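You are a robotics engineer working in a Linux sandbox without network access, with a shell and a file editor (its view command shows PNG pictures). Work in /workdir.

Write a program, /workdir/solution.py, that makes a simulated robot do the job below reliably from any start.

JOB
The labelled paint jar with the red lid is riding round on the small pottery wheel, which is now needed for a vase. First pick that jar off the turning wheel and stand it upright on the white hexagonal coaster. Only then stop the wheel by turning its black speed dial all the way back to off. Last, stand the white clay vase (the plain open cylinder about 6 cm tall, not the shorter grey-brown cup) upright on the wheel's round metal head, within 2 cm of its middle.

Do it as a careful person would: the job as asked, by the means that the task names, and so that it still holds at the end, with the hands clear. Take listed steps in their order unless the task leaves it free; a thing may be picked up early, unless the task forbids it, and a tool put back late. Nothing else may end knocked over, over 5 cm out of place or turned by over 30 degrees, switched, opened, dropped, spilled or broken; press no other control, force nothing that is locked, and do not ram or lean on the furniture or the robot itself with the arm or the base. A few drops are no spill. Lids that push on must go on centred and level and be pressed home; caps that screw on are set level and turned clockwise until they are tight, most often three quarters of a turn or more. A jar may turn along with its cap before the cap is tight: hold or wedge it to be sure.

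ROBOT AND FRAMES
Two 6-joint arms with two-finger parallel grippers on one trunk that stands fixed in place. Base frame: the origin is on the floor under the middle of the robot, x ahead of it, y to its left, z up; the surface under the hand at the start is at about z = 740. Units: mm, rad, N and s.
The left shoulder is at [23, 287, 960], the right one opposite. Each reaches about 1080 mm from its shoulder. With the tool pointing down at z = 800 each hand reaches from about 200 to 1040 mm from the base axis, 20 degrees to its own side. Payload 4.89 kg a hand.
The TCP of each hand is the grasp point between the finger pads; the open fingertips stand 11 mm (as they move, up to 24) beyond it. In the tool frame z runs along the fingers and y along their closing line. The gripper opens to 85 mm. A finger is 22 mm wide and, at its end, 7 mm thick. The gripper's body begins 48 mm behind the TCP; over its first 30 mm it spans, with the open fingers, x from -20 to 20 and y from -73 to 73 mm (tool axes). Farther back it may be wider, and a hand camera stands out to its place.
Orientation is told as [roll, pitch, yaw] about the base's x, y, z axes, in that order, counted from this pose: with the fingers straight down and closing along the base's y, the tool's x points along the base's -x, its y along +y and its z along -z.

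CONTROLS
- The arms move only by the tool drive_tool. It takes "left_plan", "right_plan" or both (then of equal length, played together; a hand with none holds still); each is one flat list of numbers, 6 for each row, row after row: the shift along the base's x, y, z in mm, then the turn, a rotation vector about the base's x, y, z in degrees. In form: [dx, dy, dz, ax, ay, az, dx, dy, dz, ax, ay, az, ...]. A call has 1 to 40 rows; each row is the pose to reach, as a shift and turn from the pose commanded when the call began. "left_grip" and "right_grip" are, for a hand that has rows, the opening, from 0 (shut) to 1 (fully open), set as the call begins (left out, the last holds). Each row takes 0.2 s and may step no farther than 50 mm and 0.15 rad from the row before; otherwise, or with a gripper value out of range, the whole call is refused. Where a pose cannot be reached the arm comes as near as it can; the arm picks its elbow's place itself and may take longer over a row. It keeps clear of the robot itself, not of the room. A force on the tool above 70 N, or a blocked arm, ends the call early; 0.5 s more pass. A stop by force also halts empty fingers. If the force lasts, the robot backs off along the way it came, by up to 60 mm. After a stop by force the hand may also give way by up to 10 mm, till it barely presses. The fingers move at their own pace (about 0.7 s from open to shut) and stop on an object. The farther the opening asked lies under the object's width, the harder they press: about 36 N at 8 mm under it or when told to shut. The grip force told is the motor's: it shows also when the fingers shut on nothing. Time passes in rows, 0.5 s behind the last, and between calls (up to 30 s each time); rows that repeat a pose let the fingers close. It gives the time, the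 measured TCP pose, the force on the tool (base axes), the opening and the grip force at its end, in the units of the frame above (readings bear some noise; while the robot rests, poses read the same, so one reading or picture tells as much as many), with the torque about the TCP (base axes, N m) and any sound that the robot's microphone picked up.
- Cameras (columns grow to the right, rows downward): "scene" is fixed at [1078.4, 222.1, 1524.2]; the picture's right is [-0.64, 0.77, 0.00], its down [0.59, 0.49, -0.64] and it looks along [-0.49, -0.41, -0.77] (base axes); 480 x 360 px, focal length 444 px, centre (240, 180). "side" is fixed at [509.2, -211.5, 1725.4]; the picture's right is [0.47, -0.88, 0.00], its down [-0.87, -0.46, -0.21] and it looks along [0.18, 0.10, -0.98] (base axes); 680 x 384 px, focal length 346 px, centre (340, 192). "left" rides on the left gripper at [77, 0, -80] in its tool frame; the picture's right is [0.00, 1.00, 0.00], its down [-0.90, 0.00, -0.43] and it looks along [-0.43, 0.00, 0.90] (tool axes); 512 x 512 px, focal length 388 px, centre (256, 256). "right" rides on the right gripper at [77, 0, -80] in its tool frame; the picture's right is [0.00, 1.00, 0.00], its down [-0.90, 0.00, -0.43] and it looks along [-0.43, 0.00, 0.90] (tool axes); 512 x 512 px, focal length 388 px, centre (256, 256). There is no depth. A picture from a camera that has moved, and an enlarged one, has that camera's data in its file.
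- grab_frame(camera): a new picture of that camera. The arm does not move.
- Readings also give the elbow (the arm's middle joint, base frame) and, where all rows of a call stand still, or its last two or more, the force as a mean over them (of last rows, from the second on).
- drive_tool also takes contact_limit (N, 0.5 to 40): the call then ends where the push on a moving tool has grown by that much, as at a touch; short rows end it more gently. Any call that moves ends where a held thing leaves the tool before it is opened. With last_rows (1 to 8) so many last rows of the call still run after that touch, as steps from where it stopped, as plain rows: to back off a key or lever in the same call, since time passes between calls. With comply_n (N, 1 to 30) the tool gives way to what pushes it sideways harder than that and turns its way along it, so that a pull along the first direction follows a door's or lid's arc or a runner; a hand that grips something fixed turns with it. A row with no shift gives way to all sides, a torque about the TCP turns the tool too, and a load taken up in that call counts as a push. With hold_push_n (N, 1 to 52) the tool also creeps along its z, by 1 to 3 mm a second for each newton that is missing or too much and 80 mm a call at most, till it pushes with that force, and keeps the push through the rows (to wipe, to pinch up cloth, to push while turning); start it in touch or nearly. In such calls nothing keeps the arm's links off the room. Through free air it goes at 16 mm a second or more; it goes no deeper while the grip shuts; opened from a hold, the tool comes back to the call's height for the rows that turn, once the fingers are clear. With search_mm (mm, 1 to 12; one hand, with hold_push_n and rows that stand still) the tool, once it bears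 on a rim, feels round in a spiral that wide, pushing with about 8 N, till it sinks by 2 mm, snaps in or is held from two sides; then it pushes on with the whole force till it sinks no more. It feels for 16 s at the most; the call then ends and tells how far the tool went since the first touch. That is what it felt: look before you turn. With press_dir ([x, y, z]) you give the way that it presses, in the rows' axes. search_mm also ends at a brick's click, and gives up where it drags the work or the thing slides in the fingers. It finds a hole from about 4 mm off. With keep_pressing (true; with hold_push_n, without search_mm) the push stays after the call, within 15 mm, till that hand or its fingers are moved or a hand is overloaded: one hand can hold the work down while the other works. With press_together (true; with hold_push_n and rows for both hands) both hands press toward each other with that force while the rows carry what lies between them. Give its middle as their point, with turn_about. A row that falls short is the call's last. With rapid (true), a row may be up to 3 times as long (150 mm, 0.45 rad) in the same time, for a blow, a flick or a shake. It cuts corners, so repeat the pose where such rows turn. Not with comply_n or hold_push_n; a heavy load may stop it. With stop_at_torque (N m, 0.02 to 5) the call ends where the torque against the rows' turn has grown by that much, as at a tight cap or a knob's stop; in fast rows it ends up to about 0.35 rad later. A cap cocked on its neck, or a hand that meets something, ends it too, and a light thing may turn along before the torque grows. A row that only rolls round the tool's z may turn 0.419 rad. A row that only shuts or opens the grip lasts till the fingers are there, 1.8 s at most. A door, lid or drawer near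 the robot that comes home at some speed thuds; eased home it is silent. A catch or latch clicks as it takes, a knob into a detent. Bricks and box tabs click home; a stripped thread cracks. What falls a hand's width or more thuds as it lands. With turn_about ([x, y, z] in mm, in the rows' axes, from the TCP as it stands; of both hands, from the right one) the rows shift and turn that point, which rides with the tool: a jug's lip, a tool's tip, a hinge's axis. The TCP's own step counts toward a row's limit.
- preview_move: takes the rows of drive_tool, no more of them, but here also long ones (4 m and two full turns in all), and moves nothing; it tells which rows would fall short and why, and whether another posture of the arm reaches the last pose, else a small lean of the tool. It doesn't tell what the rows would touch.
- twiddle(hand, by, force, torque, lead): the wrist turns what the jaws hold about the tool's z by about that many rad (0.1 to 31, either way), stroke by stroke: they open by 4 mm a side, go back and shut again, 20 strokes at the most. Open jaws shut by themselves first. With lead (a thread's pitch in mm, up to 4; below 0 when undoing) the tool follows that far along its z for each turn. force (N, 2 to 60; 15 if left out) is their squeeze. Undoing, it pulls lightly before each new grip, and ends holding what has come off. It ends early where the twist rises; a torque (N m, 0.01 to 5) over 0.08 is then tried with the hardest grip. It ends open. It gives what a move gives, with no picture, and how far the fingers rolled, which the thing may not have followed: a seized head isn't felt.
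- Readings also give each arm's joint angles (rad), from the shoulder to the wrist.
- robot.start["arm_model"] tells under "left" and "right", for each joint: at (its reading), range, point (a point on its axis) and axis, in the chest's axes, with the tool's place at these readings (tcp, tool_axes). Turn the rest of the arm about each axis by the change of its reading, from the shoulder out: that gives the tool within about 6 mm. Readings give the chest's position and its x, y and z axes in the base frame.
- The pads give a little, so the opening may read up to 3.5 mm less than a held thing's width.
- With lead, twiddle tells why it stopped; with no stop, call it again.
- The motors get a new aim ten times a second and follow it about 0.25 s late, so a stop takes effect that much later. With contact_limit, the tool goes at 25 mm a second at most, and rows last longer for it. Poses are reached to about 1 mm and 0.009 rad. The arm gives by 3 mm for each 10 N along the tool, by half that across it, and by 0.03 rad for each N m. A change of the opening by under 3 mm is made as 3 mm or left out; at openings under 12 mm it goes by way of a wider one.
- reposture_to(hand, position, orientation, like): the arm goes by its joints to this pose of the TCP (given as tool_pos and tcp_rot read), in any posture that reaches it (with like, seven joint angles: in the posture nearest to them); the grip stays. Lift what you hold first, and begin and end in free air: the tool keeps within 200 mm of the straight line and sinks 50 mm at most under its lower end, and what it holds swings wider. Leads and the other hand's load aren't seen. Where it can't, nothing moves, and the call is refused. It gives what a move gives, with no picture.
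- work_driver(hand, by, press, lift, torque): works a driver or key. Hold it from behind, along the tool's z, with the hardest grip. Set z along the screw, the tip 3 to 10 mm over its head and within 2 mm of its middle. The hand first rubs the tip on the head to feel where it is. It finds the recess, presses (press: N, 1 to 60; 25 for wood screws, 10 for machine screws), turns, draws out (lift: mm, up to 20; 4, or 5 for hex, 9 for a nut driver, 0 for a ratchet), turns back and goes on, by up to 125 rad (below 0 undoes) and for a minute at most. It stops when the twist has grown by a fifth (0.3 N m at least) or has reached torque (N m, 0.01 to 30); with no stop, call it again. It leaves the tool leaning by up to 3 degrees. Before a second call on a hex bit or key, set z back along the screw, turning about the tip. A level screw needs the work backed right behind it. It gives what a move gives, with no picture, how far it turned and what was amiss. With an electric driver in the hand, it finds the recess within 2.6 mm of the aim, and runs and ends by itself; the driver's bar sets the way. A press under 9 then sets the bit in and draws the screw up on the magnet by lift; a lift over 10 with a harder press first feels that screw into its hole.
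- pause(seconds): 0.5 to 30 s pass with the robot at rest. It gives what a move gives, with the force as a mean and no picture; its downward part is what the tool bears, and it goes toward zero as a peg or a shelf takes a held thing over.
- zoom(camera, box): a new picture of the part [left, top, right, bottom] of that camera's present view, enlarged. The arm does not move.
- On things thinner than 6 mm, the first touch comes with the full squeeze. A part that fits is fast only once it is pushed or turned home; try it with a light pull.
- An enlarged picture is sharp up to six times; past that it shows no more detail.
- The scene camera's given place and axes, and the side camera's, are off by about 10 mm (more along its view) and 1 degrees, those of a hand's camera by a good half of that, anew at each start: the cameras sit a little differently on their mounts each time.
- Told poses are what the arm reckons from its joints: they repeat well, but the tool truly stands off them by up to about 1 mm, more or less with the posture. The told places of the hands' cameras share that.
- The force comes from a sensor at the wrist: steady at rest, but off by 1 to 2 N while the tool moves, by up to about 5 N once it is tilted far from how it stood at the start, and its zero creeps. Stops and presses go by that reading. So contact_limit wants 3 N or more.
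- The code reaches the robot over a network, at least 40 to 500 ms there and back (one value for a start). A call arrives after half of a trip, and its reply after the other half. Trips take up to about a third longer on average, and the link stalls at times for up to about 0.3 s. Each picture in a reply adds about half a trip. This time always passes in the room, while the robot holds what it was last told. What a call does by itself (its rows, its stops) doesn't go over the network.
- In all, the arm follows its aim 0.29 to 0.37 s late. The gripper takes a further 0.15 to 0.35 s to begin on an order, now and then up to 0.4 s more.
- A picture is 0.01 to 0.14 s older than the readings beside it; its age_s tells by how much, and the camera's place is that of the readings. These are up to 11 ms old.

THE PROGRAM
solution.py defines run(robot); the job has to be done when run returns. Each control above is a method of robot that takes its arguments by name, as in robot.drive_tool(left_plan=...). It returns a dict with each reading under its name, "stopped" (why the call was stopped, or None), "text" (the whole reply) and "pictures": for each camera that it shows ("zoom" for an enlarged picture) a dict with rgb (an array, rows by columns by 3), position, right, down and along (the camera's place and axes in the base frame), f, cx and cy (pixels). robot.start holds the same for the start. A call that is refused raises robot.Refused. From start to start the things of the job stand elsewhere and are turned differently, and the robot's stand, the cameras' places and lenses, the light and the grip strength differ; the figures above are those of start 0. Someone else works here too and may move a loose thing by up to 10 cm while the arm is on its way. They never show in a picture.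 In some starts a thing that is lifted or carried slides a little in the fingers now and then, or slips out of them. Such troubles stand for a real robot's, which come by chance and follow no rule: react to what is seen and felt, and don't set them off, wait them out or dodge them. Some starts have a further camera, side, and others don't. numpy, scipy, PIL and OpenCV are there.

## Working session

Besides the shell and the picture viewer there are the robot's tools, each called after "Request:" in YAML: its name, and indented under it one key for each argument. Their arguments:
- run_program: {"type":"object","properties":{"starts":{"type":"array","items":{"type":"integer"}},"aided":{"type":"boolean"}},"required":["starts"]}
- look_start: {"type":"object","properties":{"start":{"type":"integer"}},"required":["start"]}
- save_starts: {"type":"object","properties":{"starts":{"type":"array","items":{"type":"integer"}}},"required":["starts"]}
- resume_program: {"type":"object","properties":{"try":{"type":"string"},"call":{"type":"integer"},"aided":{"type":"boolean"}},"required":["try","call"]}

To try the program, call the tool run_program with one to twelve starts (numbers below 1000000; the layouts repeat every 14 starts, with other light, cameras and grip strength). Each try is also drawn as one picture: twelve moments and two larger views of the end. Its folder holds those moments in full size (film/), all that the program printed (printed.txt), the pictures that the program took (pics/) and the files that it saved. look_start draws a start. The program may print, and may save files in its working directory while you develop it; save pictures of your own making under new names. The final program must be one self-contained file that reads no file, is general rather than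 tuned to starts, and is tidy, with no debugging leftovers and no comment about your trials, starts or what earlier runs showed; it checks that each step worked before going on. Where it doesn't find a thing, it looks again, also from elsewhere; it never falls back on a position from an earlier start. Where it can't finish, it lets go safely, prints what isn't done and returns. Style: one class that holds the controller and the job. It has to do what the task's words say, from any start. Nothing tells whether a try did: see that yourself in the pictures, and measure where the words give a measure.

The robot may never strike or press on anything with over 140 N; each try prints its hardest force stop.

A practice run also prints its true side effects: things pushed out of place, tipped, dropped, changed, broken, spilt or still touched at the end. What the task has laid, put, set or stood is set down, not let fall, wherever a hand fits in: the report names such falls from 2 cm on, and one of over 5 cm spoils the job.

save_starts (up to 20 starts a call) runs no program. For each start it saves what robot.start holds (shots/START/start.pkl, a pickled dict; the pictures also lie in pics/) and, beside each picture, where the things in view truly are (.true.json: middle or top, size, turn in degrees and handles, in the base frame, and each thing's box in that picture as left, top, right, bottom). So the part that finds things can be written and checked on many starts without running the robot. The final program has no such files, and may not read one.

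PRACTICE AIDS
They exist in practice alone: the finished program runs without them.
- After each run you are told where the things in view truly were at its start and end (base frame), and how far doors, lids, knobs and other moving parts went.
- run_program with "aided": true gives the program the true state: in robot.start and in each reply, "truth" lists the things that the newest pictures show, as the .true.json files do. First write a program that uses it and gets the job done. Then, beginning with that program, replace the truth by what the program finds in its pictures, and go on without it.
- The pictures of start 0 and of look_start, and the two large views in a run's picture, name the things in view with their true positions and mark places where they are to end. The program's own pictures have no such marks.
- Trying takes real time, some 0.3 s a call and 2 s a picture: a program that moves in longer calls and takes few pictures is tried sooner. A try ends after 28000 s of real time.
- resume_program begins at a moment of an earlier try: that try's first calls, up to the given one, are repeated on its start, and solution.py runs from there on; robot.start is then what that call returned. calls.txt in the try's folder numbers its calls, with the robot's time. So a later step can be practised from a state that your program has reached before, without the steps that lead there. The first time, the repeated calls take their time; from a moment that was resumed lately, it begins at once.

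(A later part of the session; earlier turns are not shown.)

```bash
cd /workdir; for f in runs/045*/log.txt; do echo $f; grep '^TRIAL' $f | sed "s/TRIAL //; s/[{}' ]//g; s/,ok:True//; s/,dial:.*//" | tr '\n' ' ' | cut -c1-900; echo; done
```

```text
runs/045_start72/log.txt
r:15.5,r2:12.4,e:1.4,x:-11.5,op:53.8 r:17.8,r2:11.0,e:1.7,x:9.5,op:52.8 r:16.6,r2:11.0,e:2.2,x:11.4,op:52.8 r:16.3,r2:18.9,e:4.3,x:-12.1,op:54.1 r:17.7,r2:10.8,e:2.1,x:-3.6,op:52.8 r:17.0,r2:10.0,e:3.4,x:-6.5,op:53.1 r:16.4,r2:11.4,e:1.4,x:-3.5,op:53.8 r:16.5,r2:10.8,e:3.6,x:10.4,op:53.1 r:16.5,r2:9.8,e:3.2,x:-4.1,op:52.5 r:16.3,r2:10.0,e:-0.1,x:-10.0,op:53.1,ok:False lost 

runs/045_start76/log.txt
r:15.6,r2:11.7,e:3.2,x:-6.1,op:53.2 r:31.8,r2:10.6,e:4.3,x:11.3,op:52.8 r:31.0,r2:13.5,e:2.3,x:-9.5,op:51.9 r:24.7,r2:11.2,e:4.3,x:9.3,op:52.4 r:29.7,r2:12.1,e:2.1,x:-11.9,op:53.2 r:16.6,r2:10.8,e:3.9,x:-3.7,op:53.2 r:17.8,r2:11.0,e:3.8,x:-12.4,op:53.2 r:29.5,r2:12.2,e:2.8,x:9.9,op:53.2 r:17.5,r2:11.7,e:3.7,x:-11.3,op:53.2,ok:False lost 

runs/045_start78/log.txt
r:16.2,r2:11.7,e:3.1,x:-11.2,op:53.5 r:31.8,r2:12.2,e:2.7,x:-4.0,op:53.2 r:24.1,r2:11.4,e:3.3,x:-10.7,op:53.2 r:17.3,r2:11.7,e:2.7,x:-9.9,op:53.2 r:16.3,r2:12.4,e:1.9,x:-10.0,op:53.5 r:16.6,r2:11.2,e:3.4,x:1.1,op:53.2 r:16.1,r2:12.0,e:2.0,x:14.6,op:52.0 r:17.5,r2:12.0,e:2.0,x:14.4,op:53.2 r:17.7,r2:12.2,e:3.7,x:7.1,op:53.5 r:17.0,r2:12.0,e:2.7,x:-2.5,op:52.4 r:16.5,r2:11.4,e:3.5,x:-6.3,op:52.4 

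runs/045_start79/log.txt
r:15.7,r2:11.4,e:2.8,x:-3.2,op:53.6 r:17.0,r2:10.3,e:3.4,x:-3.4,op:52.5 r:24.8,r2:12.0,e:2.7,x:-10.4,op:53.3 r:17.1,r2:11.2,e:3.0,x:-2.1,op:52.9 r:16.8,r2:9.8,e:3.8,x:13.9,op:52.5 r:16.4,r2:11.2,e:3.3,x:13.3,op:53.6 r:17.0,r2:10.0,e:4.7,x:5.8,op:53.6 r:17.7,r2:11.4,e:3.2,x:13.8,op:54.0 r:17.5,r2:11.7,e:2.2,x:-8.1,op:52.2 r:16.4,r2:22.0,e:3.8,x:-11.4,op:53.3 r:17.0,r2:11.7,e:2.1,x:16.3,op:53.6 

runs/045_start81/log.txt
r:15.8,r2:11.4,e:3.2,x:-3.7,op:53.6 r:16.3,r2:12.2,e:3.8,x:-9.5,op:52.0 r:17.2,r2:10.8,e:4.4,x:-2.1,op:53.3 r:17.0,r2:12.2,e:3.0,x:13.0,op:53.6 r:17.0,r2:13.6,e:3.0,x:4.2,op:53.6 r:16.1,r2:11.7,e:3.6,x:4.2,op:53.6 r:17.1,r2:12.6,e:3.1,x:13.3,op:54.1 r:17.0,r2:12.5,e:3.9,x:-11.0,op:52.0 r:17.5,r2:11.0,e:4.2,x:-3.0,op:53.3 r:22.8,r2:10.8,e:4.8,x:-11.7,op:52.0 r:17.0,r2:11.2,e:3.6,x:-6.5,op:53.6 

runs/045_start82/log.txt
r:15.1,r2:12.2,e:2.7,x:-9.8,op:52.4 r:17.7,r2:14.3,e:3.6,x:1.7,op:52.8 r:17.9,r2:14.9,e:2.8,x:17.2,op:53.2 r:16.6,r2:10.4,e:4.4,x:-9.4,op:53.2 r:26.6,r2:11.7,e:3.7,x:-0.7,op:52.4 r:16.6,r2:10.8,e:4.8,x:5.9,op:53.6 r:25.0,r2:11.2,e:3.7,x:-9.9,op:52.8 r:29.7,r2:12.4,e:3.9,x:13.0,op:53.6 r:17.5,r2:11.4,e:3.9,x:-5.8,op:53.2 r:23.4,r2:10.8,e:3.8,x:-9.9,op:52.8 r:15.6,r2:14.3,e:4.2,x:13.8,op:53.6 
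```

```bash
cd /workdir; for s in 72 76; do grep -B17 'TRIAL lost' runs/045_start$s/log.txt | cut -c1-210; echo; done
```

```text
  #310 t=1084.2 l rows=39 {'contact_limit': 8} -> [695.8 579.5 875.5  25.8  40.2] F [-0.1  1.   3.1] T [-0.27, 0.26, -0.11] open 85.1 0.0  
      TRUTH orbit 10.0
  #311 t=1086.7 l rows=3 {'left_grip': 0.0} -> [695.9 579.5 875.7  25.6  40.2] F [0.6 1.  2.9] T [-0.29, 0.28, -0.11] open 53.1 23.5  
      TRUTH orbit 14.3
  #312 t=1088.1 l rows=5 {} -> [695.9 579.5 905.7  25.7  40.2] F [1.  1.2 2.3] T [-0.26, 0.31, -0.11] open 42.2 0.2 stopped in row 5 (left hand): the held thing left the tool 
      TRUTH red paint jar [706. 513. 871.] tilt 14 now None
  #313 pause {'seconds': 0.5}
      TRUTH red paint jar [773. 378. 767.] tilt 90 now None
  #314 grab_frame {'camera': 'left'}
    seat [17.3 23.2] err [ 35.2 128.2]
  #315 t=1091.6 l rows=7 {} -> [684.7 571.6 905.6  25.7  40.2] F [0.5 1.4 3.1] T [-0.31, 0.34, -0.12] open 0.0 18.6  
  #316 t=1096.5 l rows=21 {'contact_limit': 4} -> [684.4 571.6 875.5  25.6  40.3] F [0.4 1.3 3.2] T [-0.32, 0.33, -0.12] open 0.0 18.3  
let_go
  #317 t=1098.8 l rows=3 {'left_grip': 1.0} -> [684.4 571.6 875.5  25.6  40.3] F [0.4 1.4 3.2] T [-0.34, 0.33, -0.13] open 85.1 0.1  
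  #318 t=1101.3 l rows=9 {} -> [648.7 555.2 946.   25.7  40.2] F [0.9 1.4 2.8] T [-0.3, 0.35, -0.12] open 85.1 0.1  
  = pick False
TRIAL {'r': 16.3, 'r2': 10.0, 'e': -0.1, 'x': -10.0, 'op': 53.1, 'ok': False, 'dial': 60.0}
TRIAL lost

  #296 t=1018.6 l rows=40 {'contact_limit': 8} -> [654.8 609.  876.6  29.7  39.9] F [-1.  -0.6  0.3] T [0.07, -0.11, 0.0] open 85.3 0.1  
  #297 t=1027.1 l rows=39 {'contact_limit': 8} -> [664.8 613.9 876.1  29.7  39.9] F [-1.2 -1.2 -0.2] T [0.15, -0.18, 0.02] open 85.3 0.1  
  #298 t=1035.6 l rows=39 {'contact_limit': 8} -> [674.4 619.8 876.2  29.7  39.9] F [-1.2 -1.   0.4] T [0.11, -0.12, 0.01] open 85.3 0.2  
      TRUTH orbit 14.4
  #299 t=1044.1 l rows=39 {'contact_limit': 8} -> [685.1 625.9 876.   29.7  39.9] F [-0.9 -0.7  0.1] T [0.1, -0.12, 0.02] open 85.3 0.0  
  #300 t=1052.6 l rows=39 {'contact_limit': 8} -> [695.3 630.9 876.   29.7  39.9] F [-1.3 -1.1  0.3] T [0.15, -0.17, 0.02] open 85.3 0.1  
      TRUTH orbit 11.7
  #301 t=1055.1 l rows=3 {'left_grip': 0.0} -> [694.9 631.5 876.4  29.8  39.9] F [-1.2 -0.9  0.6] T [0.11, -0.09, 0.0] open 53.2 27.9  
      TRUTH orbit 15.5
  #302 t=1057.1 l rows=5 {} -> [695.3 631.4 908.6  29.9  40. ] F [-0.6 -0.5  0.3] T [0.08, -0.08, -0.02] open 0.0 17.3 stopped in row 5 (left hand): the held thing left the tool 
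      TRUTH red paint jar [803. 535. 783.] tilt 121 now None
let_go
  #303 t=1059.4 l rows=3 {'left_grip': 1.0} -> [695.3 631.2 907.9  29.8  40.1] F [-0.8 -0.6  0.3] T [0.1, -0.11, -0.01] open 84.8 0.0  
      TRUTH red paint jar [845. 537. 770.] tilt 0 now None
  #304 t=1061.9 l rows=9 {} -> [660.2 611.6 977.7  29.8  40.1] F [-0.4 -0.5 -0.4] T [0.11, -0.1, -0.02] open 84.8 0.1  
  = pick False
TRIAL {'r': 17.5, 'r2': 11.7, 'e': 3.7, 'x': -11.3, 'op': 53.2, 'ok': False, 'dial': 60.0}
TRIAL lost
```

```bash
cd /workdir; cat dev/build.sh; wc -l dev/final.py; sed -n 1,330p dev/final.py
```

```text
#!/bin/sh
cd /workdir/dev; if [ "$1" = final ]; then cp final.py ../solution.py; else cat final.py tail.py $1 > ../solution.py; fi; python -m py_compile ../solution.py && echo built; rm -rf ../__pycache__
968 dev/final.py
"""Move the paint jar from the turning wheel to the hexagonal coaster, stop the wheel, stand the vase on it.

Lengths are in mm and angles in degrees. A pose is [x, y, z, azimuth, tilt]: the fingers close along a level line
and lean forward from the vertical by the tilt, toward the azimuth. A thing's place is the middle of its top.
"""
import cv2
import numpy as np
from scipy.optimize import least_squares
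from scipy.spatial.transform import Rotation

HANDS = ("left", "right")
OTHER = {"left": "right", "right": "left"}
PARKED = {"left": np.array([420.0, 480.0, 1090.0, 0.0, 0.0]), "right": np.array([420.0, -480.0, 1090.0, 0.0, 0.0])}
UP = np.array([0.0, 0.0, 1.0])
FINGERS_DOWN = np.diag([-1.0, 1.0, -1.0])
FULL_OPENING = 85.0
LENS_PLACE = np.array([77.0, 0.0, -80.0])
LENS_AXES = Rotation.from_euler("zy", [90, -25.47], degrees=True).as_matrix()
AIM = 18.0  # between the fingers' direction and the line of sight to what is looked at
ELBOW_ROOM = 270.0  # how near a hand may come to its shoulder's upright axis or to the parked hand
CHEST_FRONT = 170.0

BENCH = 740.0
CROSSING_HEIGHT, CARRY_HEIGHT = 960.0, 925.0
SURVEY_HEIGHT, SURVEY_RADIUS, SEARCH_HALF = 1030.0, 780.0, 168.0
TOP = {"coaster": 747.0, "wheel": 842.0, "dial": 792.0}
HEIGHT = {"jar": 63.4, "vase": 63.0}
RADIUS = {"jar": 27.0, "vase": 24.0, "coaster": 38.0, "wheel": 60.1, "dial": 15.0}
PROFILE = {"jar": ([0, 13.4, 24, 55, 59.5], [25.5, 25.7, 27, 27, 25.2]),  # depths under the top, radii there
           "vase": ([0, 4, 55, 62.5], [22.5, 23.3, 22.5, 21.3])}
PAN_RADIUS, PAN_TOP = 86.7, 833.5
HOUSING_TOP, HOUSING_HALF = 786.0, (42.0, 88.0)  # the deck round the dial
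DIAL_DISTANCE, DIAL_BAR_TOP = 105.0, 805.5
DIAL_OFF = 60.0
GRIP_DEPTH = {"jar": 29.0, "vase": 22.0}
LEAST_TILT = {"jar": 40.0, "vase": 0.0}
TOLERANCE = {"jar": 10.0, "vase": 13.0}
HOVER = dict(back=40.0, up=70.0)
PLAY = 18.0  # how much wider than a thing at rest the fingers open
SIDESTEP = 3.5  # how far to the left of the wheel's middle the fingers come in
OFF_AXIS = 7.0  # how far from a fallen thing's axis it is gripped
TRIES = 10
ROLL = 400.0  # how far from where it was lost a fallen thing is looked for
SURE = {"jar": 0.88, "vase": 0.8, "coaster": 0.92, "wheel": 0.68, "dial": 0.8, "corners": 0.75,
        "jar body": 0.72, "vase body": 0.85}
LIKELY, POSSIBLE = 0.6, 0.45


def heading(angle):
    angle = np.radians(angle)
    return np.stack([np.cos(angle), np.sin(angle), np.zeros_like(angle)], -1)


def bearing(vector):
    return np.degrees(np.arctan2(vector[..., 1], vector[..., 0]))


def wrap(angle):
    return (angle + 180) % 360 - 180


def apart(a, b):
    return np.linalg.norm((a - b)[..., :2], axis=-1)


def unit(vectors):
    return vectors / np.linalg.norm(vectors, axis=-1, keepdims=True)


def at_height(point, z):
    return np.array([point[0], point[1], z])


def combinations(*values):
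    return np.stack(np.meshgrid(*values, indexing="ij"), -1).reshape(-1, len(values)).astype(float)


def grid(centre, half, step):
    side = np.arange(-half, half + step / 2, step)
    return centre + combinations(side, side, [0])


def cheapest(choices):
    return min(choices, key=lambda choice: choice[0])


def tool_axes(poses):
    angles = np.asarray(poses)[..., [4, 3]] * [-1, 1]
    return Rotation.from_euler("yz", angles, degrees=True).as_matrix() @ FINGERS_DOWN


def shifted(poses, back=0.0, up=0.0):
    poses = np.array(poses, float)
    poses[..., :3] += up * UP - back * heading(poses[..., 3])
    return poses


def redness(colours):
    red, green, blue = np.moveaxis(colours, -1, 0)
    return np.minimum(red - green, red - 2 * green + blue)


def whiteness(colours):
    red, _, blue = np.median(np.nan_to_num(colours), axis=1).T
    return np.clip(3.6 * (blue - red) + 0.9 * blue, 0, 1)


class WheelJob:
    def __init__(self, robot):
        self.robot = robot
        self.state = robot.start
        self.arms = {hand: self.measure_arm(hand) for hand in HANDS}
        self.mounts = {hand: (LENS_PLACE, LENS_AXES, 0.0) for hand in HANDS}
        self.wood = {camera: np.median(self.log_colours(picture), axis=(0, 1))
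                     for camera, picture in robot.start["pictures"].items()}
        for hand in HANDS:
            self.calibrate(hand, robot.start["pictures"][hand])
        self.overviews = [self.make_view(*item) for item in robot.start["pictures"].items()]
        self.places = {}
        self.hand = None
        self.held = None
        self.failed_grips = []

    # ---- Reach and clearance ----

    def measure_arm(self, hand):
        model = self.robot.start["arm_model"][hand]
        chest = np.array(self.robot.start["chest position"])
        points, axes, tcp = model["point"] + chest, np.array(model["axis"]), model["tcp"] + chest
        links = np.cross([points[3] - points[1], points[4] - points[3]], axes[1])
        return dict(base=at_height(points[0], points[1, 2]), span=np.linalg.norm(links, axis=1).sum(),
                    offset=(points[5] - points[0]) @ axes[1], wrist=abs((tcp - points[4]) @ axes[5]),
                    tool=np.linalg.norm(np.cross(tcp - points[5], axes[5])))

    def outward(self, hand, point):
        """The azimuth at which the arm stretches straight toward a point."""
        arm = self.arms[hand]
        sine = arm["offset"] / np.maximum(apart(point, arm["base"]), abs(arm["offset"]))
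        return bearing(point - arm["base"]) - np.degrees(np.arcsin(sine))

    def slack(self, hand, poses):
        """How far the poses lie inside the arm's reach."""
        arm = self.arms[hand]
        along = tool_axes(poses)[..., 2]
        wrist = poses[..., :3] - arm["tool"] * along
        across = heading(self.outward(hand, wrist) + 90)
        link = arm["wrist"] * unit(np.cross(along, across))
        stretch = np.linalg.norm(wrist - link - arm["offset"] * across - arm["base"], axis=-1)
        parked = PARKED[OTHER[hand]][:3]
        inner = np.min([apart(wrist, arm["base"]), apart(wrist, parked), apart(poses[..., :3], parked)], 0)
        return np.min([arm["span"] - stretch, inner - ELBOW_ROOM, wrist[..., 0] - CHEST_FRONT], 0)

    @staticmethod
    def fingertip(opening):
        return np.sqrt(57.5 ** 2 - (opening / 2 - 5.7) ** 2) - 33

    def hull(self, poses, opening):
        """Points on the outside of the fingers, the gripper and its camera."""
        tip, half = self.fingertip(opening), opening / 2
        edges = [((11, half, tip), (11, half, tip - 37)), ((11, half + 7, tip), (13, half + 14, tip - 7)),
                 ((13, half + 14, tip - 7), (14, half + 32, tip - 48)), ((20, 0, -50), (20, half + 20, -50)),
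                 ((20, half + 30, -50), (20, 73, -95)), ((38, 0, -95), (27, 27, -95))]
        points = np.vstack([np.linspace(a, b, 4) for a, b in edges])
        camera = np.vstack([np.linspace((40, 15, -95), (86, 15, -84), 4), (97, 15, -107)])
        points = np.vstack([points, points * [-1, 1, 1], camera])
        points = np.vstack([points, points * [1, -1, 1]])
        return poses[..., None, :3] + points @ np.swapaxes(tool_axes(poses), -1, -2)

    def gaps(self, poses, opening, but):
        """The gaps between the hand and the bench and each known thing, taken as an upright cylinder or cone."""
        points = self.hull(poses, opening)
        shapes = [(place, RADIUS[name], DIAL_BAR_TOP if name == "dial" else place[2], 0)
                  for name, place in self.places.items() if name != but]
        if "dial" in self.places:
            wheel, dial = self.places["wheel"], self.places["dial"]
            shapes += [(wheel, PAN_RADIUS, PAN_TOP, 0.3)]
            shapes += [(dial + shift * np.cross(self.front(dial), UP), 46, HOUSING_TOP, 0) for shift in (-40, 0, 40)]
        gaps = [points[..., 2] - BENCH]
        for centre, radius, top, flare in shapes:
            above = points[..., 2] - top
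            beside = apart(points, centre) - radius - flare * np.minimum(above, 0)
            outside = np.hypot(np.maximum(beside, 0), np.maximum(above, 0))
            gaps.append(outside + np.minimum(np.maximum(beside, above), 0))
        return np.min(gaps, -1)

    def strain(self, hand, stages, opening, but, least_gap=1.0):
        """A cost for each choice of a run of poses: infinite where one is out of reach or too near something."""
        slack = np.min([self.slack(hand, poses) for poses in stages], 0)
        gaps = np.min([self.gaps(poses, opening, but) for poses in stages], 0)
        twist = np.abs(wrap(stages[0][:, 3] - self.outward(hand, stages[0][:, :3])))
        cost = np.abs(stages[0][:, 4]) + 0.15 * twist + 0.04 * np.maximum(35 - slack, 0) ** 2
        cost += (0.3 * np.maximum(20 - gaps, 0) ** 2 + 3000 * (gaps < 1)).sum(0) + (0 if hand == self.hand else 5)
        for pose in self.failed_grips:
            alike = np.abs(heading(stages[0][:, 3]) @ heading(pose[3])) > 0.75
            cost += 2000 * (alike & (apart(stages[0], pose) < 30))
        return np.where((slack > 6) & (gaps.min(0) > least_gap) & (twist < 100), cost, np.inf)

    # ---- Motion ----

    def frame(self, hand):
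        turn = Rotation.from_euler("xyz", self.state[hand + "_tcp_rot"]).as_matrix()
        return np.array(self.state[hand + "_tool_pos"]), turn @ FINGERS_DOWN

    def pose(self, hand):
        position, axes = self.frame(hand)
        outward = self.outward(hand, position)
        azimuth = outward + wrap(bearing(axes[:, 1]) - 90 - outward)
        return np.r_[position, azimuth, np.degrees(np.arctan2(axes[:, 2] @ heading(azimuth), -axes[2, 2]))]

    def opening(self, hand):
        return self.state[hand + "_opening"]

    def send(self, hand, rows, opening=None, **options):
        if opening is not None:
            options[hand + "_grip"] = float(np.clip(opening / FULL_OPENING, 0, 1))
        self.state = self.robot.drive_tool(**{hand + "_plan": np.ravel(rows).tolist()}, **options)
        return self.state["stopped"]

    def follow(self, hand, poses, **options):
        """Run through the poses, one to a row; gives the reason for a stop, or None."""
        position, axes = self.frame(hand)
        for part in np.array_split(poses, (len(poses) - 1) // 40 + 1):
            turns = Rotation.from_matrix(tool_axes(part) @ axes.T).as_rotvec(degrees=True)
            stopped = self.send(hand, np.hstack([part[:, :3] - position, turns]), **options)
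            if stopped:
                return stopped
            position, axes = part[-1, :3], tool_axes(part[-1])
        return None

    def bent(self, hand, poses):
        """The poses, moved toward the shoulder or away from it where the reach runs out, in steps that a row allows."""
        nudges = np.pad(2 * heading(self.outward(hand, poses[:, :3])), ((0, 0), (0, 2)))
        for _ in range(100):
            slack = self.slack(hand, poses)
            poses = poses + nudges * (np.sign(self.slack(hand, poses + nudges) - slack) * (slack < 4))[:, None]
        steps = zip(np.vstack([self.pose(hand), poses]), poses)
        return np.vstack([np.linspace(a, b, int(np.linalg.norm((b - a)[:3]) / 48) + 2)[1:] for a, b in steps])

    def move(self, hand, goals, step=40.0, **options):
        """Go from goal to goal in straight lines, as far as the reach allows, with about this step to a row."""
        poses, start = [], self.pose(hand)
        for goal in goals:
            way = goal - start
            rows = max(np.linalg.norm(way[:3]) / step, np.linalg.norm(way[3:]) / 7.5)
            if rows > 0.02:
                ramp = np.r_[0.5, np.ones(int(np.ceil(rows)) - 1), 0.5]
                poses.extend(start + way * np.cumsum(ramp)[:, None] / ramp.sum())
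            start = goal
        return self.follow(hand, self.bent(hand, np.array(poses + [start])), **options)

    def travel(self, hand, goal, **options):
        """Rise, cross over and come down to the goal."""
        start = self.pose(hand)
        height = max(CARRY_HEIGHT if self.held else CROSSING_HEIGHT, start[2], goal[2])
        way = [shifted(start, up=height - start[2]), shifted(goal, up=height - goal[2]), goal]
        return not self.move(hand, way, **options) and np.linalg.norm(self.pose(hand)[:3] - goal[:3]) < 5

    def set_opening(self, hand, opening):
        self.send(hand, np.zeros((3, 6)), opening=opening)

    def park(self, hand):
        self.travel(hand, PARKED[hand], opening=FULL_OPENING)

    def use(self, hand):
        """Get the other arm out of this one's way."""
        if hand != self.hand:
            self.park(OTHER[hand])
            self.hand = hand

    # ---- Pictures ----

    @staticmethod
    def log_colours(picture):
        return np.log(cv2.GaussianBlur(picture["rgb"].astype(np.float32), (0, 0), 0.6) + 8)

    def make_view(self, camera, picture):
        view = dict(colours=self.log_colours(picture) - self.wood[camera], f=picture["f"],
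                    centre=np.array([picture["cx"], picture["cy"]]) - 0.5)
        if camera not in HANDS:
            axes = np.column_stack([picture[axis] for axis in ("right", "down", "along")])
            return dict(view, place=np.array(picture["position"]), axes=axes)
        position, axes = self.frame(camera)
        lens_place, lens_axes, _ = self.mounts[camera]
        return dict(view, place=position + axes @ lens_place, axes=axes @ lens_axes)

    def take_view(self, camera):
        self.state = self.robot.pause(seconds=0.5)
        picture = self.robot.grab_frame(camera=camera)["pictures"][camera]
        if camera in HANDS and self.opening(camera) > FULL_OPENING - 1:
            self.calibrate(camera, picture)
        return self.make_view(camera, picture)

    def take_close_view(self, hand, view, point, half):
        """An enlarged picture round a point of the hand's present view."""
        half = half * view["f"] / np.linalg.norm(point - view["place"])
        middle = np.clip(self.project(view, point), half, len(view["colours"]) - half)
        box = [int(edge) for edge in np.r_[middle - half, middle + half]]
        return self.make_view(hand, self.robot.zoom(camera=hand, box=box)["pictures"]["zoom"])

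    def without(self, view, name):
        """The view with the part that a standing thing covers blanked out."""
        ring = self.places[name] + (RADIUS[name] + 1) * heading(np.arange(0, 360, 15.0))
        outline = cv2.convexHull(self.project(view, np.vstack([ring, ring - HEIGHT[name] * UP])).astype(np.int32))
        return dict(view, colours=cv2.fillConvexPoly(view["colours"].copy(), outline, (np.nan,) * 3))

    @staticmethod
    def project(view, points):
        local = (points - view["place"]) @ view["axes"]
        return view["centre"] + view["f"] * local[..., :2] / np.maximum(local[..., 2:], 1.0)

    def shows(self, view, points):
        pixels = self.project(view, points)
        return ((pixels > 0) & (pixels < view["colours"].shape[1::-1])).all(-1)

    @staticmethod
    def read(view, pixels):
        """Log colours relative to the bench's wood; NaN outside the picture."""
        flat = pixels.reshape(-1, 2).astype(np.float32)
        sheet = np.resize(flat, (len(flat) // 1000 + 1, 1000, 2))
        colours = cv2.remap(view["colours"], sheet, None, cv2.INTER_LINEAR, borderValue=(np.nan,) * 3)
        return colours.reshape(-1, 3)[:len(flat)].reshape(pixels.shape[:-1] + (3,))

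    def sample(self, view, centres, offsets):
        return self.read(view, self.project(view, centres[:, None] + offsets))

    @staticmethod
    def vote(contrast, among=True):
        """From -1 to 1: how much of an outline shows the contrast that it should."""
        among = np.broadcast_to(among, contrast.shape)
        return (np.nan_to_num(np.tanh(contrast)) * among).sum(-1) / np.maximum(among.sum(-1), 1)
```

```bash
cd /workdir; sed -n 330,680p dev/final.py
```

```text
        return (np.nan_to_num(np.tanh(contrast)) * among).sum(-1) / np.maximum(among.sum(-1), 1)

    @staticmethod
    def facing(view, centres, normals):
        return (view["place"] - centres) @ normals.T > 0

    def calibrate(self, hand, picture):
        """Find how the camera sits on its mount from the edges of the open fingers."""
        if self.mounts[hand][2] > 0.85:
            return
        edges = [((9.65, 43.8, 9.6), (9.65, 48.4, 9.6), 12), ((-6, 42.8, 11), (6, 42.8, 11), 14),
                 ((-11, 42.8, -23), (-11, 42.8, 4), 24), ((11, 49.45, 5), (11, 49.45, -24), 20),
                 ((11, 44.8, -26.4), (11, 48.4, -26.4), 6)]
        points = np.vstack([np.linspace(a, b, count) for a, b, count in edges])
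        tangents = np.vstack([np.tile(np.subtract(b, a), (count, 1)) for a, b, count in edges])
        points, tangents = (np.vstack([half, half * [1, -1, 1]]) for half in (points, tangents))
        view = dict(self.make_view(hand, picture), place=LENS_PLACE, axes=LENS_AXES)

        def mounted(error):
            return dict(view, place=LENS_PLACE + error[:3],
                        axes=LENS_AXES @ Rotation.from_rotvec(error[3:], degrees=True).as_matrix())

        def outline(error):
            pixels, ahead = self.project(mounted(error), np.array([points, points + 0.1 * tangents]))
            return pixels, unit(ahead - pixels)[:, ::-1] * [1, -1]

        shifts = combinations(*[np.arange(-21, 21.1, 1.5)] * 3)
        pixels, across = self.project(view, points[::2] - shifts[:, None]), 3.5 * outline(np.zeros(6))[1][::2]
        contrast = np.linalg.norm(self.read(view, pixels + across) - self.read(view, pixels - across), axis=-1)
        seen = np.isfinite(contrast)
        votes = self.vote(contrast / 0.5, seen) * (seen.mean(1) > 0.55)
        for _ in range(4):
            shift = shifts[votes.argmax()]
            votes[np.linalg.norm(shifts - shift, axis=1) < 3.5] = 0
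            error, quality = self.fit_outline(view, outline, np.r_[shift, 0, 0, 0], np.repeat([6, 0.6], 3))
            if quality > self.mounts[hand][2]:
                self.mounts[hand] = (mounted(error)["place"], mounted(error)["axes"], quality)

    def fit_outline(self, view, outline, guess, spread):
        """Adjust an outline's parameters to the picture's edges; also gives the share of it that lies on them."""
        values = guess
        for reach in (7, 4, 3, 2):
            pixels, normals = outline(values)
            offsets = np.arange(-reach - 0.5, reach + 0.6, 0.25)
            profile = np.exp(self.read(view, pixels[:, None] + offsets[:, None] * normals[:, None]) / 2)
            contrast = np.nan_to_num(np.linalg.norm(profile[:, 4:] - profile[:, :-4], axis=2))
            edges = pixels + offsets[contrast.argmax(1) + 2, None] * normals
            clear = contrast.max(1) > 0.025

            def misfit(trial):
                return ((outline(trial)[0] - edges) * normals).sum(1)[clear]

            values = least_squares(lambda trial: np.r_[misfit(trial), (trial - guess) / spread], values,
                                   loss="cauchy", f_scale=max(0.5, reach / 5)).x
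        seen = np.isfinite(profile).all(axis=(1, 2)).sum()
        return values, (np.abs(misfit(values)) < 1).sum() / max(seen, 0.6 * len(pixels))

    # ---- What the things look like: each score samples a margin inside and outside the thing's outline ----

    def score_jar(self, view, centres, margin):
        out = heading(np.arange(0, 360, 18.0))
        inner = self.sample(view, centres, np.vstack([(25.7 - margin) * out, 10 * out[::4]]))
        outer = self.sample(view, centres, (25.7 + margin) * out)
        near = self.facing(view, centres, out)
        far_edge = self.vote((redness(inner[:, :20]) - redness(outer)) / 0.2, ~near)
        whole_edge = self.vote(np.abs(inner[:, :20] - outer).max(-1) / 0.2)
        return 0.85 * np.minimum(self.vote(redness(inner) / 0.2), far_edge) + 0.15 * whole_edge

    def coaster_step(self, view, centres, inner, outer, out):
        """The vote for white at the inner points and none at the outer ones, and the share of them that is in view."""
        foot = (TOP["coaster"] - BENCH) * self.facing(view, centres, out)[..., None] * UP
        step = self.sample(view, centres, inner) - self.sample(view, centres, outer - foot)
        seen = np.isfinite(step[..., 0])
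        return self.vote(np.minimum(step[..., 2] / 0.12, (step[..., 2] - step[..., 0]) / 0.08), seen), seen.mean(1)

    def score_coaster(self, view, centres, margin):
        scores = []
        for turn in np.arange(0, 60, 3 * margin):
            sides = np.repeat(np.arange(0, 360, 60.0), 3) + turn
            out = heading(sides)
            edge = 33.5 * out + np.tile([-13, 0, 13], 6)[:, None] * heading(sides + 90)
            vote, seen = self.coaster_step(view, centres, edge - margin * out, edge + margin * out, out)
            scores.append(vote * np.minimum(seen / 0.55, 1))
        return np.max(scores, 0)

    def score_corners(self, view, centre):
        """High for a hexagon, which reaches farther at its corners than at its sides; low for a round coaster."""
        scores = []
        for turn in np.arange(0, 60, 3.0):
            sides = np.repeat(np.arange(0, 360, 60.0), 2) + turn
            out, corners = heading(sides), heading(sides + np.tile([-30, 30], 6))
            scores.append(self.coaster_step(view, grid(centre, 2, 0.5), 36.3 * corners, 35.3 * out, out)[0])
        return np.max(scores)

    def score_vase(self, view, centres, margin):
        out = heading(np.arange(0, 360, 20.0))
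        rim = self.sample(view, centres, 20.8 * out)
        hole = self.sample(view, centres, (18.3 - margin) * out)
        outer = self.sample(view, centres, (23.5 + margin) * out)
        ring = self.vote((rim - hole).mean(-1) / 0.15)
        far_edge = self.vote(np.abs(rim - outer).max(-1) / 0.12, ~self.facing(view, centres, out))
        return (0.75 * ring + 0.25 * far_edge) * whiteness(rim)

    def score_wheel(self, view, centres, margin):
        out = heading(np.arange(0, 360, 10.0))
        head, pan = (self.sample(view, centres, (radius - margin) * out + rise * UP)
                     - self.sample(view, centres, (radius + margin) * out + rise * UP)
                     for radius, rise in ((RADIUS["wheel"], 0), (PAN_RADIUS, PAN_TOP - TOP["wheel"])))
        return 0.6 * self.vote(head[..., 0] / 0.15) + 0.4 * self.vote(np.abs(pan).max(-1) / 0.15)

    def score_dial(self, view, centres, margin):
        out = heading(np.arange(0, 360, 10.0))
        near = self.facing(view, centres, out)
        foot = (TOP["dial"] - HOUSING_TOP) * near[..., None] * UP
        inner = self.sample(view, centres, (RADIUS["dial"] - margin) * out - foot)
        outer = self.sample(view, centres, (RADIUS["dial"] + margin) * out - foot)
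        dark = self.vote(-self.sample(view, centres, 9 * out[::3])[..., 0] / 0.3)
        return 0.8 * self.vote((outer - inner)[..., 0] / 0.5, near | (out @ self.front(centres[0]) > 0)) + 0.2 * dark

    @staticmethod
    def surface(view, name, tops, axis, angles, depths, swell=0.0):
        """Points on the side of the jar or the vase; angles count round its axis from where it faces the camera."""
        toward = unit(np.cross(np.cross(axis, view["place"] - tops), axis))
        out = heading(angles)[..., :2] @ np.stack([toward, np.cross(axis, toward)], 1)
        return tops[:, None] + (np.interp(depths, *PROFILE[name]) + swell)[:, None] * out - depths[:, None] * axis

    def ring(self, view, name, tops, axis, depth):
        """The colours across the near side of the jar or the vase, at one depth under its top."""
        points = self.surface(view, name, tops, axis, np.linspace(-50, 50, 7), np.full(7, depth))
        return self.read(view, self.project(view, points))

    def silhouette(self, view, name, tops, axis, swell):
        """The colours along the top, the foot and the flanks of the jar or the vase."""
        length, sight = PROFILE[name][0][-1], view["place"] - tops
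        above, beside = (sight @ axis)[:, None], np.linalg.norm(np.cross(sight, axis), axis=1, keepdims=True)
        arc, ones, depths = np.linspace(-60, 60, 6), np.ones(6), np.array([3, 10, 27, 36, 45, 54])
        flank = np.degrees(np.arccos(np.minimum(RADIUS[name] / beside, 1))) * ones
        far_foot = (above < -length) & (name == "jar")  # The vase's underside is no whiter than the bench.
        angles = np.hstack([arc + 180 * (above > 0), arc + 180 * far_foot, flank, -flank])
        depths = np.r_[-swell * ones, (length + swell) * ones, depths, depths]
        return self.read(view, self.project(view, self.surface(view, name, tops, axis, angles, depths, swell)))

    def score_held_jar(self, view, tops):
        lid, gap, collar, neck, foot, below = (redness(self.ring(view, "jar", tops, UP, depth))
                                               for depth in (11.6, 14, 16.3, 19.2, 55.5, 59))
        return self.vote(np.hstack([(lid - gap) / 0.3, (collar - np.maximum(gap, neck)) / 0.3, (foot - below) / 0.15]))

    def score_body(self, view, name, tops, axis, margin):
        inner, outer = (self.silhouette(view, name, tops, axis, swell) for swell in (-margin, margin))
        step = inner - outer
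        if name == "vase":
            whiter = np.maximum(step[..., 2] / 0.15, (step[..., 2] - step[..., 0]) / 0.06)
            sides = self.vote(whiter.reshape(-1, 4, 6))
            body = np.hstack([self.ring(view, name, tops, axis, depth) for depth in (6, 31, 56)])
            return (sides.mean(1) + sides.min(1)) / 2 * whiteness(body)
        upper, lower, neck = (redness(self.ring(view, name, tops, axis, depth)) for depth in (3, 10, 21))
        lid = self.vote(np.hstack([upper, lower, np.minimum(upper, lower) - neck]) / 0.2)
        return (lid + self.vote(np.abs(step).max(-1) / 0.2 - 0.3)) / 2

    def score_lid(self, view, middle, axis):
        """Above zero if the axis points to the jar's lid, judged by the end that is in view."""
        sight = unit(view["place"] - middle)
        facing, across = sight @ axis, unit(np.cross(axis, sight))
        ends = grid(middle + np.sign(facing) * HEIGHT["jar"] / 2 * axis, 2, 1.0)
        out = heading(np.arange(0, 360, 20.0))[:, :2] @ np.array([across, np.cross(axis, across)])
        return facing ** 3 * self.vote((redness(self.sample(view, ends, 14 * out)) - 0.33) / 0.2).mean()

    def front(self, point):
        return heading(bearing(point - self.places["wheel"]))

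    def search(self, view, name, cells, count=1):
        """The best matches for a thing among the cells, as (score, place)."""
        score = getattr(self, "score_" + name)
        cells = cells[self.shows(view, cells)]
        if not len(cells):
            return [(0.0, None)]
        scores = np.concatenate([score(view, part, 3.2) for part in np.array_split(cells, len(cells) // 4000 + 1)])
        matches = []
        for _ in range(count):
            peak = cells[scores.argmax()]
            scores[apart(cells, peak) < 35] = -1
            near = grid(peak, 4.5, 0.5)
            rough, sharp = score(view, near, 3.2), score(view, near, 1.5)
            both = rough + sharp
            matches.append((rough.max(), near[both > both.max() - 0.03].mean(0)))
        return sorted(matches, key=lambda match: -match[0])

    def search_body(self, views, name, middles, axes, margin):
        """The best match for a thing that may rest any way up: the score, its middle and its axis."""
        scores = np.mean([[self.score_body(view, name, middles + HEIGHT[name] / 2 * axis, axis, margin)
                           for axis in axes] for view in views], 0)
        axis, middle = np.unravel_index(scores.argmax(), scores.shape)
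        return scores.max(), middles[middle], axes[axis]

    def pointer_angle(self, view, dial):
        """The bearing of the white line on the dial's bar, and how clearly it shows."""
        angles = np.arange(0, 360, 1.0)
        line = np.linspace(5, 12, 8)[:, None, None] * heading(angles)
        centres = grid(at_height(dial, DIAL_BAR_TOP), 1.5, 0.5)
        middle, left, right = (self.sample(view, centres, (line + side * heading(angles + 90)).reshape(-1, 3))[..., 1]
                               for side in (0, 2.2, -2.2))
        contrast = np.nan_to_num(middle - np.maximum(left, right)).reshape(len(centres), len(line), -1).mean(1)
        weights = np.maximum(contrast - 0.85 * contrast.max(), 0).sum(0)
        return bearing(weights @ heading(angles)), contrast.max()

    # ---- Finding things ----

    def levelled(self, name, points):
        """The points at the height that the thing's top has if it stands there."""
        heights = np.full(points.shape[:-1], TOP.get(name, BENCH))
        if name in HEIGHT and "dial" in self.places:
            front = self.front(self.places["dial"])
            offsets = (points - self.places["dial"]) @ np.column_stack([front, np.cross(UP, front)])
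            heights[(np.abs(offsets) < HOUSING_HALF).all(-1)] = HOUSING_TOP
            for support in ("coaster", "wheel"):
                heights[apart(points, self.places[support]) < RADIUS[support] - 4] = TOP[support]
        return points + (heights + HEIGHT.get(name, 0) - points[..., 2])[..., None] * UP

    def viewpoint(self, hand, point, height, azimuth=None, least_slant=12, radius=np.inf):
        """The cost, the hand and a pose at this height that looks at the point as steeply as the reach allows."""
        outward = self.outward(hand, point)
        azimuth = outward if azimuth is None else outward + wrap(azimuth - outward)
        poses = combinations([0], [0], [0], azimuth + np.arange(-90, 91, 10), np.arange(least_slant - AIM, 50, 3))
        axes = tool_axes(poses)
        lens, sight = axes @ LENS_PLACE, axes @ [-np.sin(np.radians(AIM)), 0, np.cos(np.radians(AIM))]
        poses[:, :3] = point - lens - sight * ((point[2] - height - lens[:, 2]) / sight[:, 2])[:, None]
        cost = poses[:, 4] + 0.4 * np.abs(poses[:, 3] - azimuth) + (0 if hand == self.hand else 15)
        twist = np.abs(poses[:, 3] - self.outward(hand, poses[:, :3]))
        awkward = (twist > 100) | (apart(poses, PARKED[OTHER[hand]]) < 1.5 * ELBOW_ROOM)
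        cost[awkward | (self.slack(hand, poses) < 15) | (np.hypot(*poses[:, :2].T) > radius)] = np.inf
        return cost.min(), hand, poses[cost.argmin()]

    def look_at(self, point, height, **wishes):
        """Aim a hand's camera at the point; gives its view, or None if no hand gets there."""
        cost, hand, pose = cheapest(self.viewpoint(hand, point, height, **wishes) for hand in HANDS)
        if np.isinf(cost):
            return None
        self.use(hand)
        self.travel(hand, pose, opening=FULL_OPENING)
        view = self.take_view(hand)
        return view if self.shows(view, point) else None

    def spot(self, view, name, point, half=SEARCH_HALF):
        """Note the thing's place if the view clearly shows it at the point, or all of it somewhere round there."""
        cells = self.levelled(name, grid(point, half, 3.0))
        whole = self.shows(view, cells[:, None] + RADIUS[name] * heading(np.arange(0, 360, 45.0))).all(1)
        for score, place in self.search(view, name, cells[whole | (apart(cells, point) < 15)], count=2):
            if score > SURE[name] and (name != "coaster" or self.score_corners(view, place) > SURE["corners"]):
                self.places[name] = place
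                return True
        return False

    def hints(self, name):
        """Rough places for a thing in the wide views, best first. The wheel gives itself away by the red lid."""
        cells = self.levelled(name, combinations(np.arange(200, 1300, 3), np.arange(-700, 850, 3), [0]))
        if name == "wheel":
            name, cells = "jar", cells + HEIGHT["jar"] * UP
        matches = [match for view in self.overviews for match in self.search(view, name, cells, count=3)]
        return [place for score, place in sorted(matches, key=lambda match: -match[0])[:6] if score > POSSIBLE]

    def where_to_look(self, name):
        """The last known place, the hints, new hints with the arms out of the way, then the bench piece by piece."""
        if name in self.places:
            yield self.places[name]
        else:
            yield from self.hints(name)
        self.park(self.hand or "left")
        self.overviews = [self.take_view(camera) for camera in self.wood if camera not in HANDS]
        yield from self.hints(name)
        for x, side in ((400, 1), (620, -1), (840, 1), (1060, -1)):
            yield from (np.array([x, y, 0.0]) for y in np.arange(-400, 701, 220)[::side])

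    def views_of(self, name):
        """Views to look for a thing in, with the points they aim at: a close one where it last was, then high ones."""
        if name in self.places:
            point = self.places[name]
            view = self.look_at(point, max(point[2] + 120, CROSSING_HEIGHT))
            if view:
                yield view, point
        tried = []
        for point in self.where_to_look(name):
            if all(apart(point, other) > 60 for other in tried):
                tried.append(point)
                view = self.look_at(self.levelled(name, point), SURVEY_HEIGHT, radius=SURVEY_RADIUS)
                if view:
                    yield view, point

    def find(self, name):
        if not any(self.spot(view, name, point) for view, point in self.views_of(name)):
            raise RuntimeError(f"the {name} was not found")

    def find_fallen(self, view, name, point):
        """If the view suggests that the thing has fallen near the point, measure its middle and axis from two sides."""
        middles = self.levelled(name, grid(point, SEARCH_HALF + 40, 4.0)) - HEIGHT[name] / 2 * UP
        axes = np.vstack([heading(np.arange(0, 360, 15.0)), UP, -UP])
        score, middle, axis = self.search_body([view], name, middles[self.shows(view, middles)], axes, 4)
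        if score < POSSIBLE:
            return None
        slanted = (self.look_at(middle, 1000, azimuth=bearing(axis) + end, least_slant=40) for end in (0, 180))
        views = list(filter(None, slanted))
        if len(views) < 2 or score > 0.85:
            views.append(view)
        for half, lean in ((24, 0.25), (9, 0.12), (4, 0.05), (2, 0)):
            middles = middle + combinations(*[np.linspace(-half, half, 11)] * 3)
            middles = middles[middles[:, 2] > BENCH + RADIUS[name] - 5]
            score, middle, axis = self.search_body(views, name, middles, axes, 2.4 + half / 15)
            if score < (LIKELY if lean else SURE[name + " body"]):
                return None
            if name == "jar" and sum(self.score_lid(view, middle, axis) for view in views) < 0:
                axis = -axis
            axes = unit(axis + np.unique(combinations(*[[-lean, 0, lean]] * 3), axis=0))
            if name == "vase":
                axes = np.vstack([axes, -axes])
        axis = np.sign(axis[2]) * UP if abs(axis[2]) > 0.7 else heading(bearing(axis))
        self.places[name] = middle + (HEIGHT[name] / 2 if axis[2] else RADIUS[name]) * UP
        return middle, axis

    def locate(self, name):
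        """Find the jar or the vase; gives the view that shows it and, unless it is upright, its middle and axis."""
        for view, point in self.views_of(name):
            if self.spot(view, name, point):
                return view, None
            fallen = apart(point, self.places[name]) < ROLL and self.find_fallen(view, name, point)
            if fallen:
                return view, None if fallen[1] @ UP > 0.5 else fallen
        raise RuntimeError(f"the {name} was not found")

    def read_dial(self):
        """Measure the dial's place; gives how far it has to turn, anticlockwise from above, to be off."""
        wheel, known = self.places["wheel"], self.places.get("dial")
        toward = bearing(wheel - known) if known is not None else np.mean([self.outward(hand, wheel) for hand in HANDS])
        cells = grid(at_height(wheel, TOP["dial"]), 120, 2.0)
        cells = cells[np.abs(apart(cells, wheel) - DIAL_DISTANCE) < 8]
        for azimuth in toward + np.array([0, -35, 35, -70, 70]):
            point = at_height(wheel - 90 * heading(azimuth), TOP["dial"])
            view = self.look_at(point, CROSSING_HEIGHT + 20, azimuth=azimuth, least_slant=25)
            score, dial = self.search(view, "dial", cells)[0] if view else (0, None)
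            if score > SURE["dial"]:
                close = self.take_close_view(self.hand, view, dial, 40)
                dial = self.search(close, "dial", grid(dial, 4, 1.0))[0][1]
                angle, clarity = self.pointer_angle(close, dial)
                if clarity > 0.3:
                    self.places["dial"] = dial
                    return wrap(bearing(wheel - dial) + DIAL_OFF - angle)
        raise RuntimeError("the dial was not found")

    def free_spot(self, name, cost_of):
        """The least costly bare piece of bench in front of the wheel to stand a thing on."""
        front = self.front(self.places["dial"])
        offsets = combinations([220, 280, 340], np.arange(-240, 241, 60)) @ np.array([front, np.cross(UP, front)])
        spots = [spot for spot in self.levelled(name, self.places["wheel"] + offsets)
```

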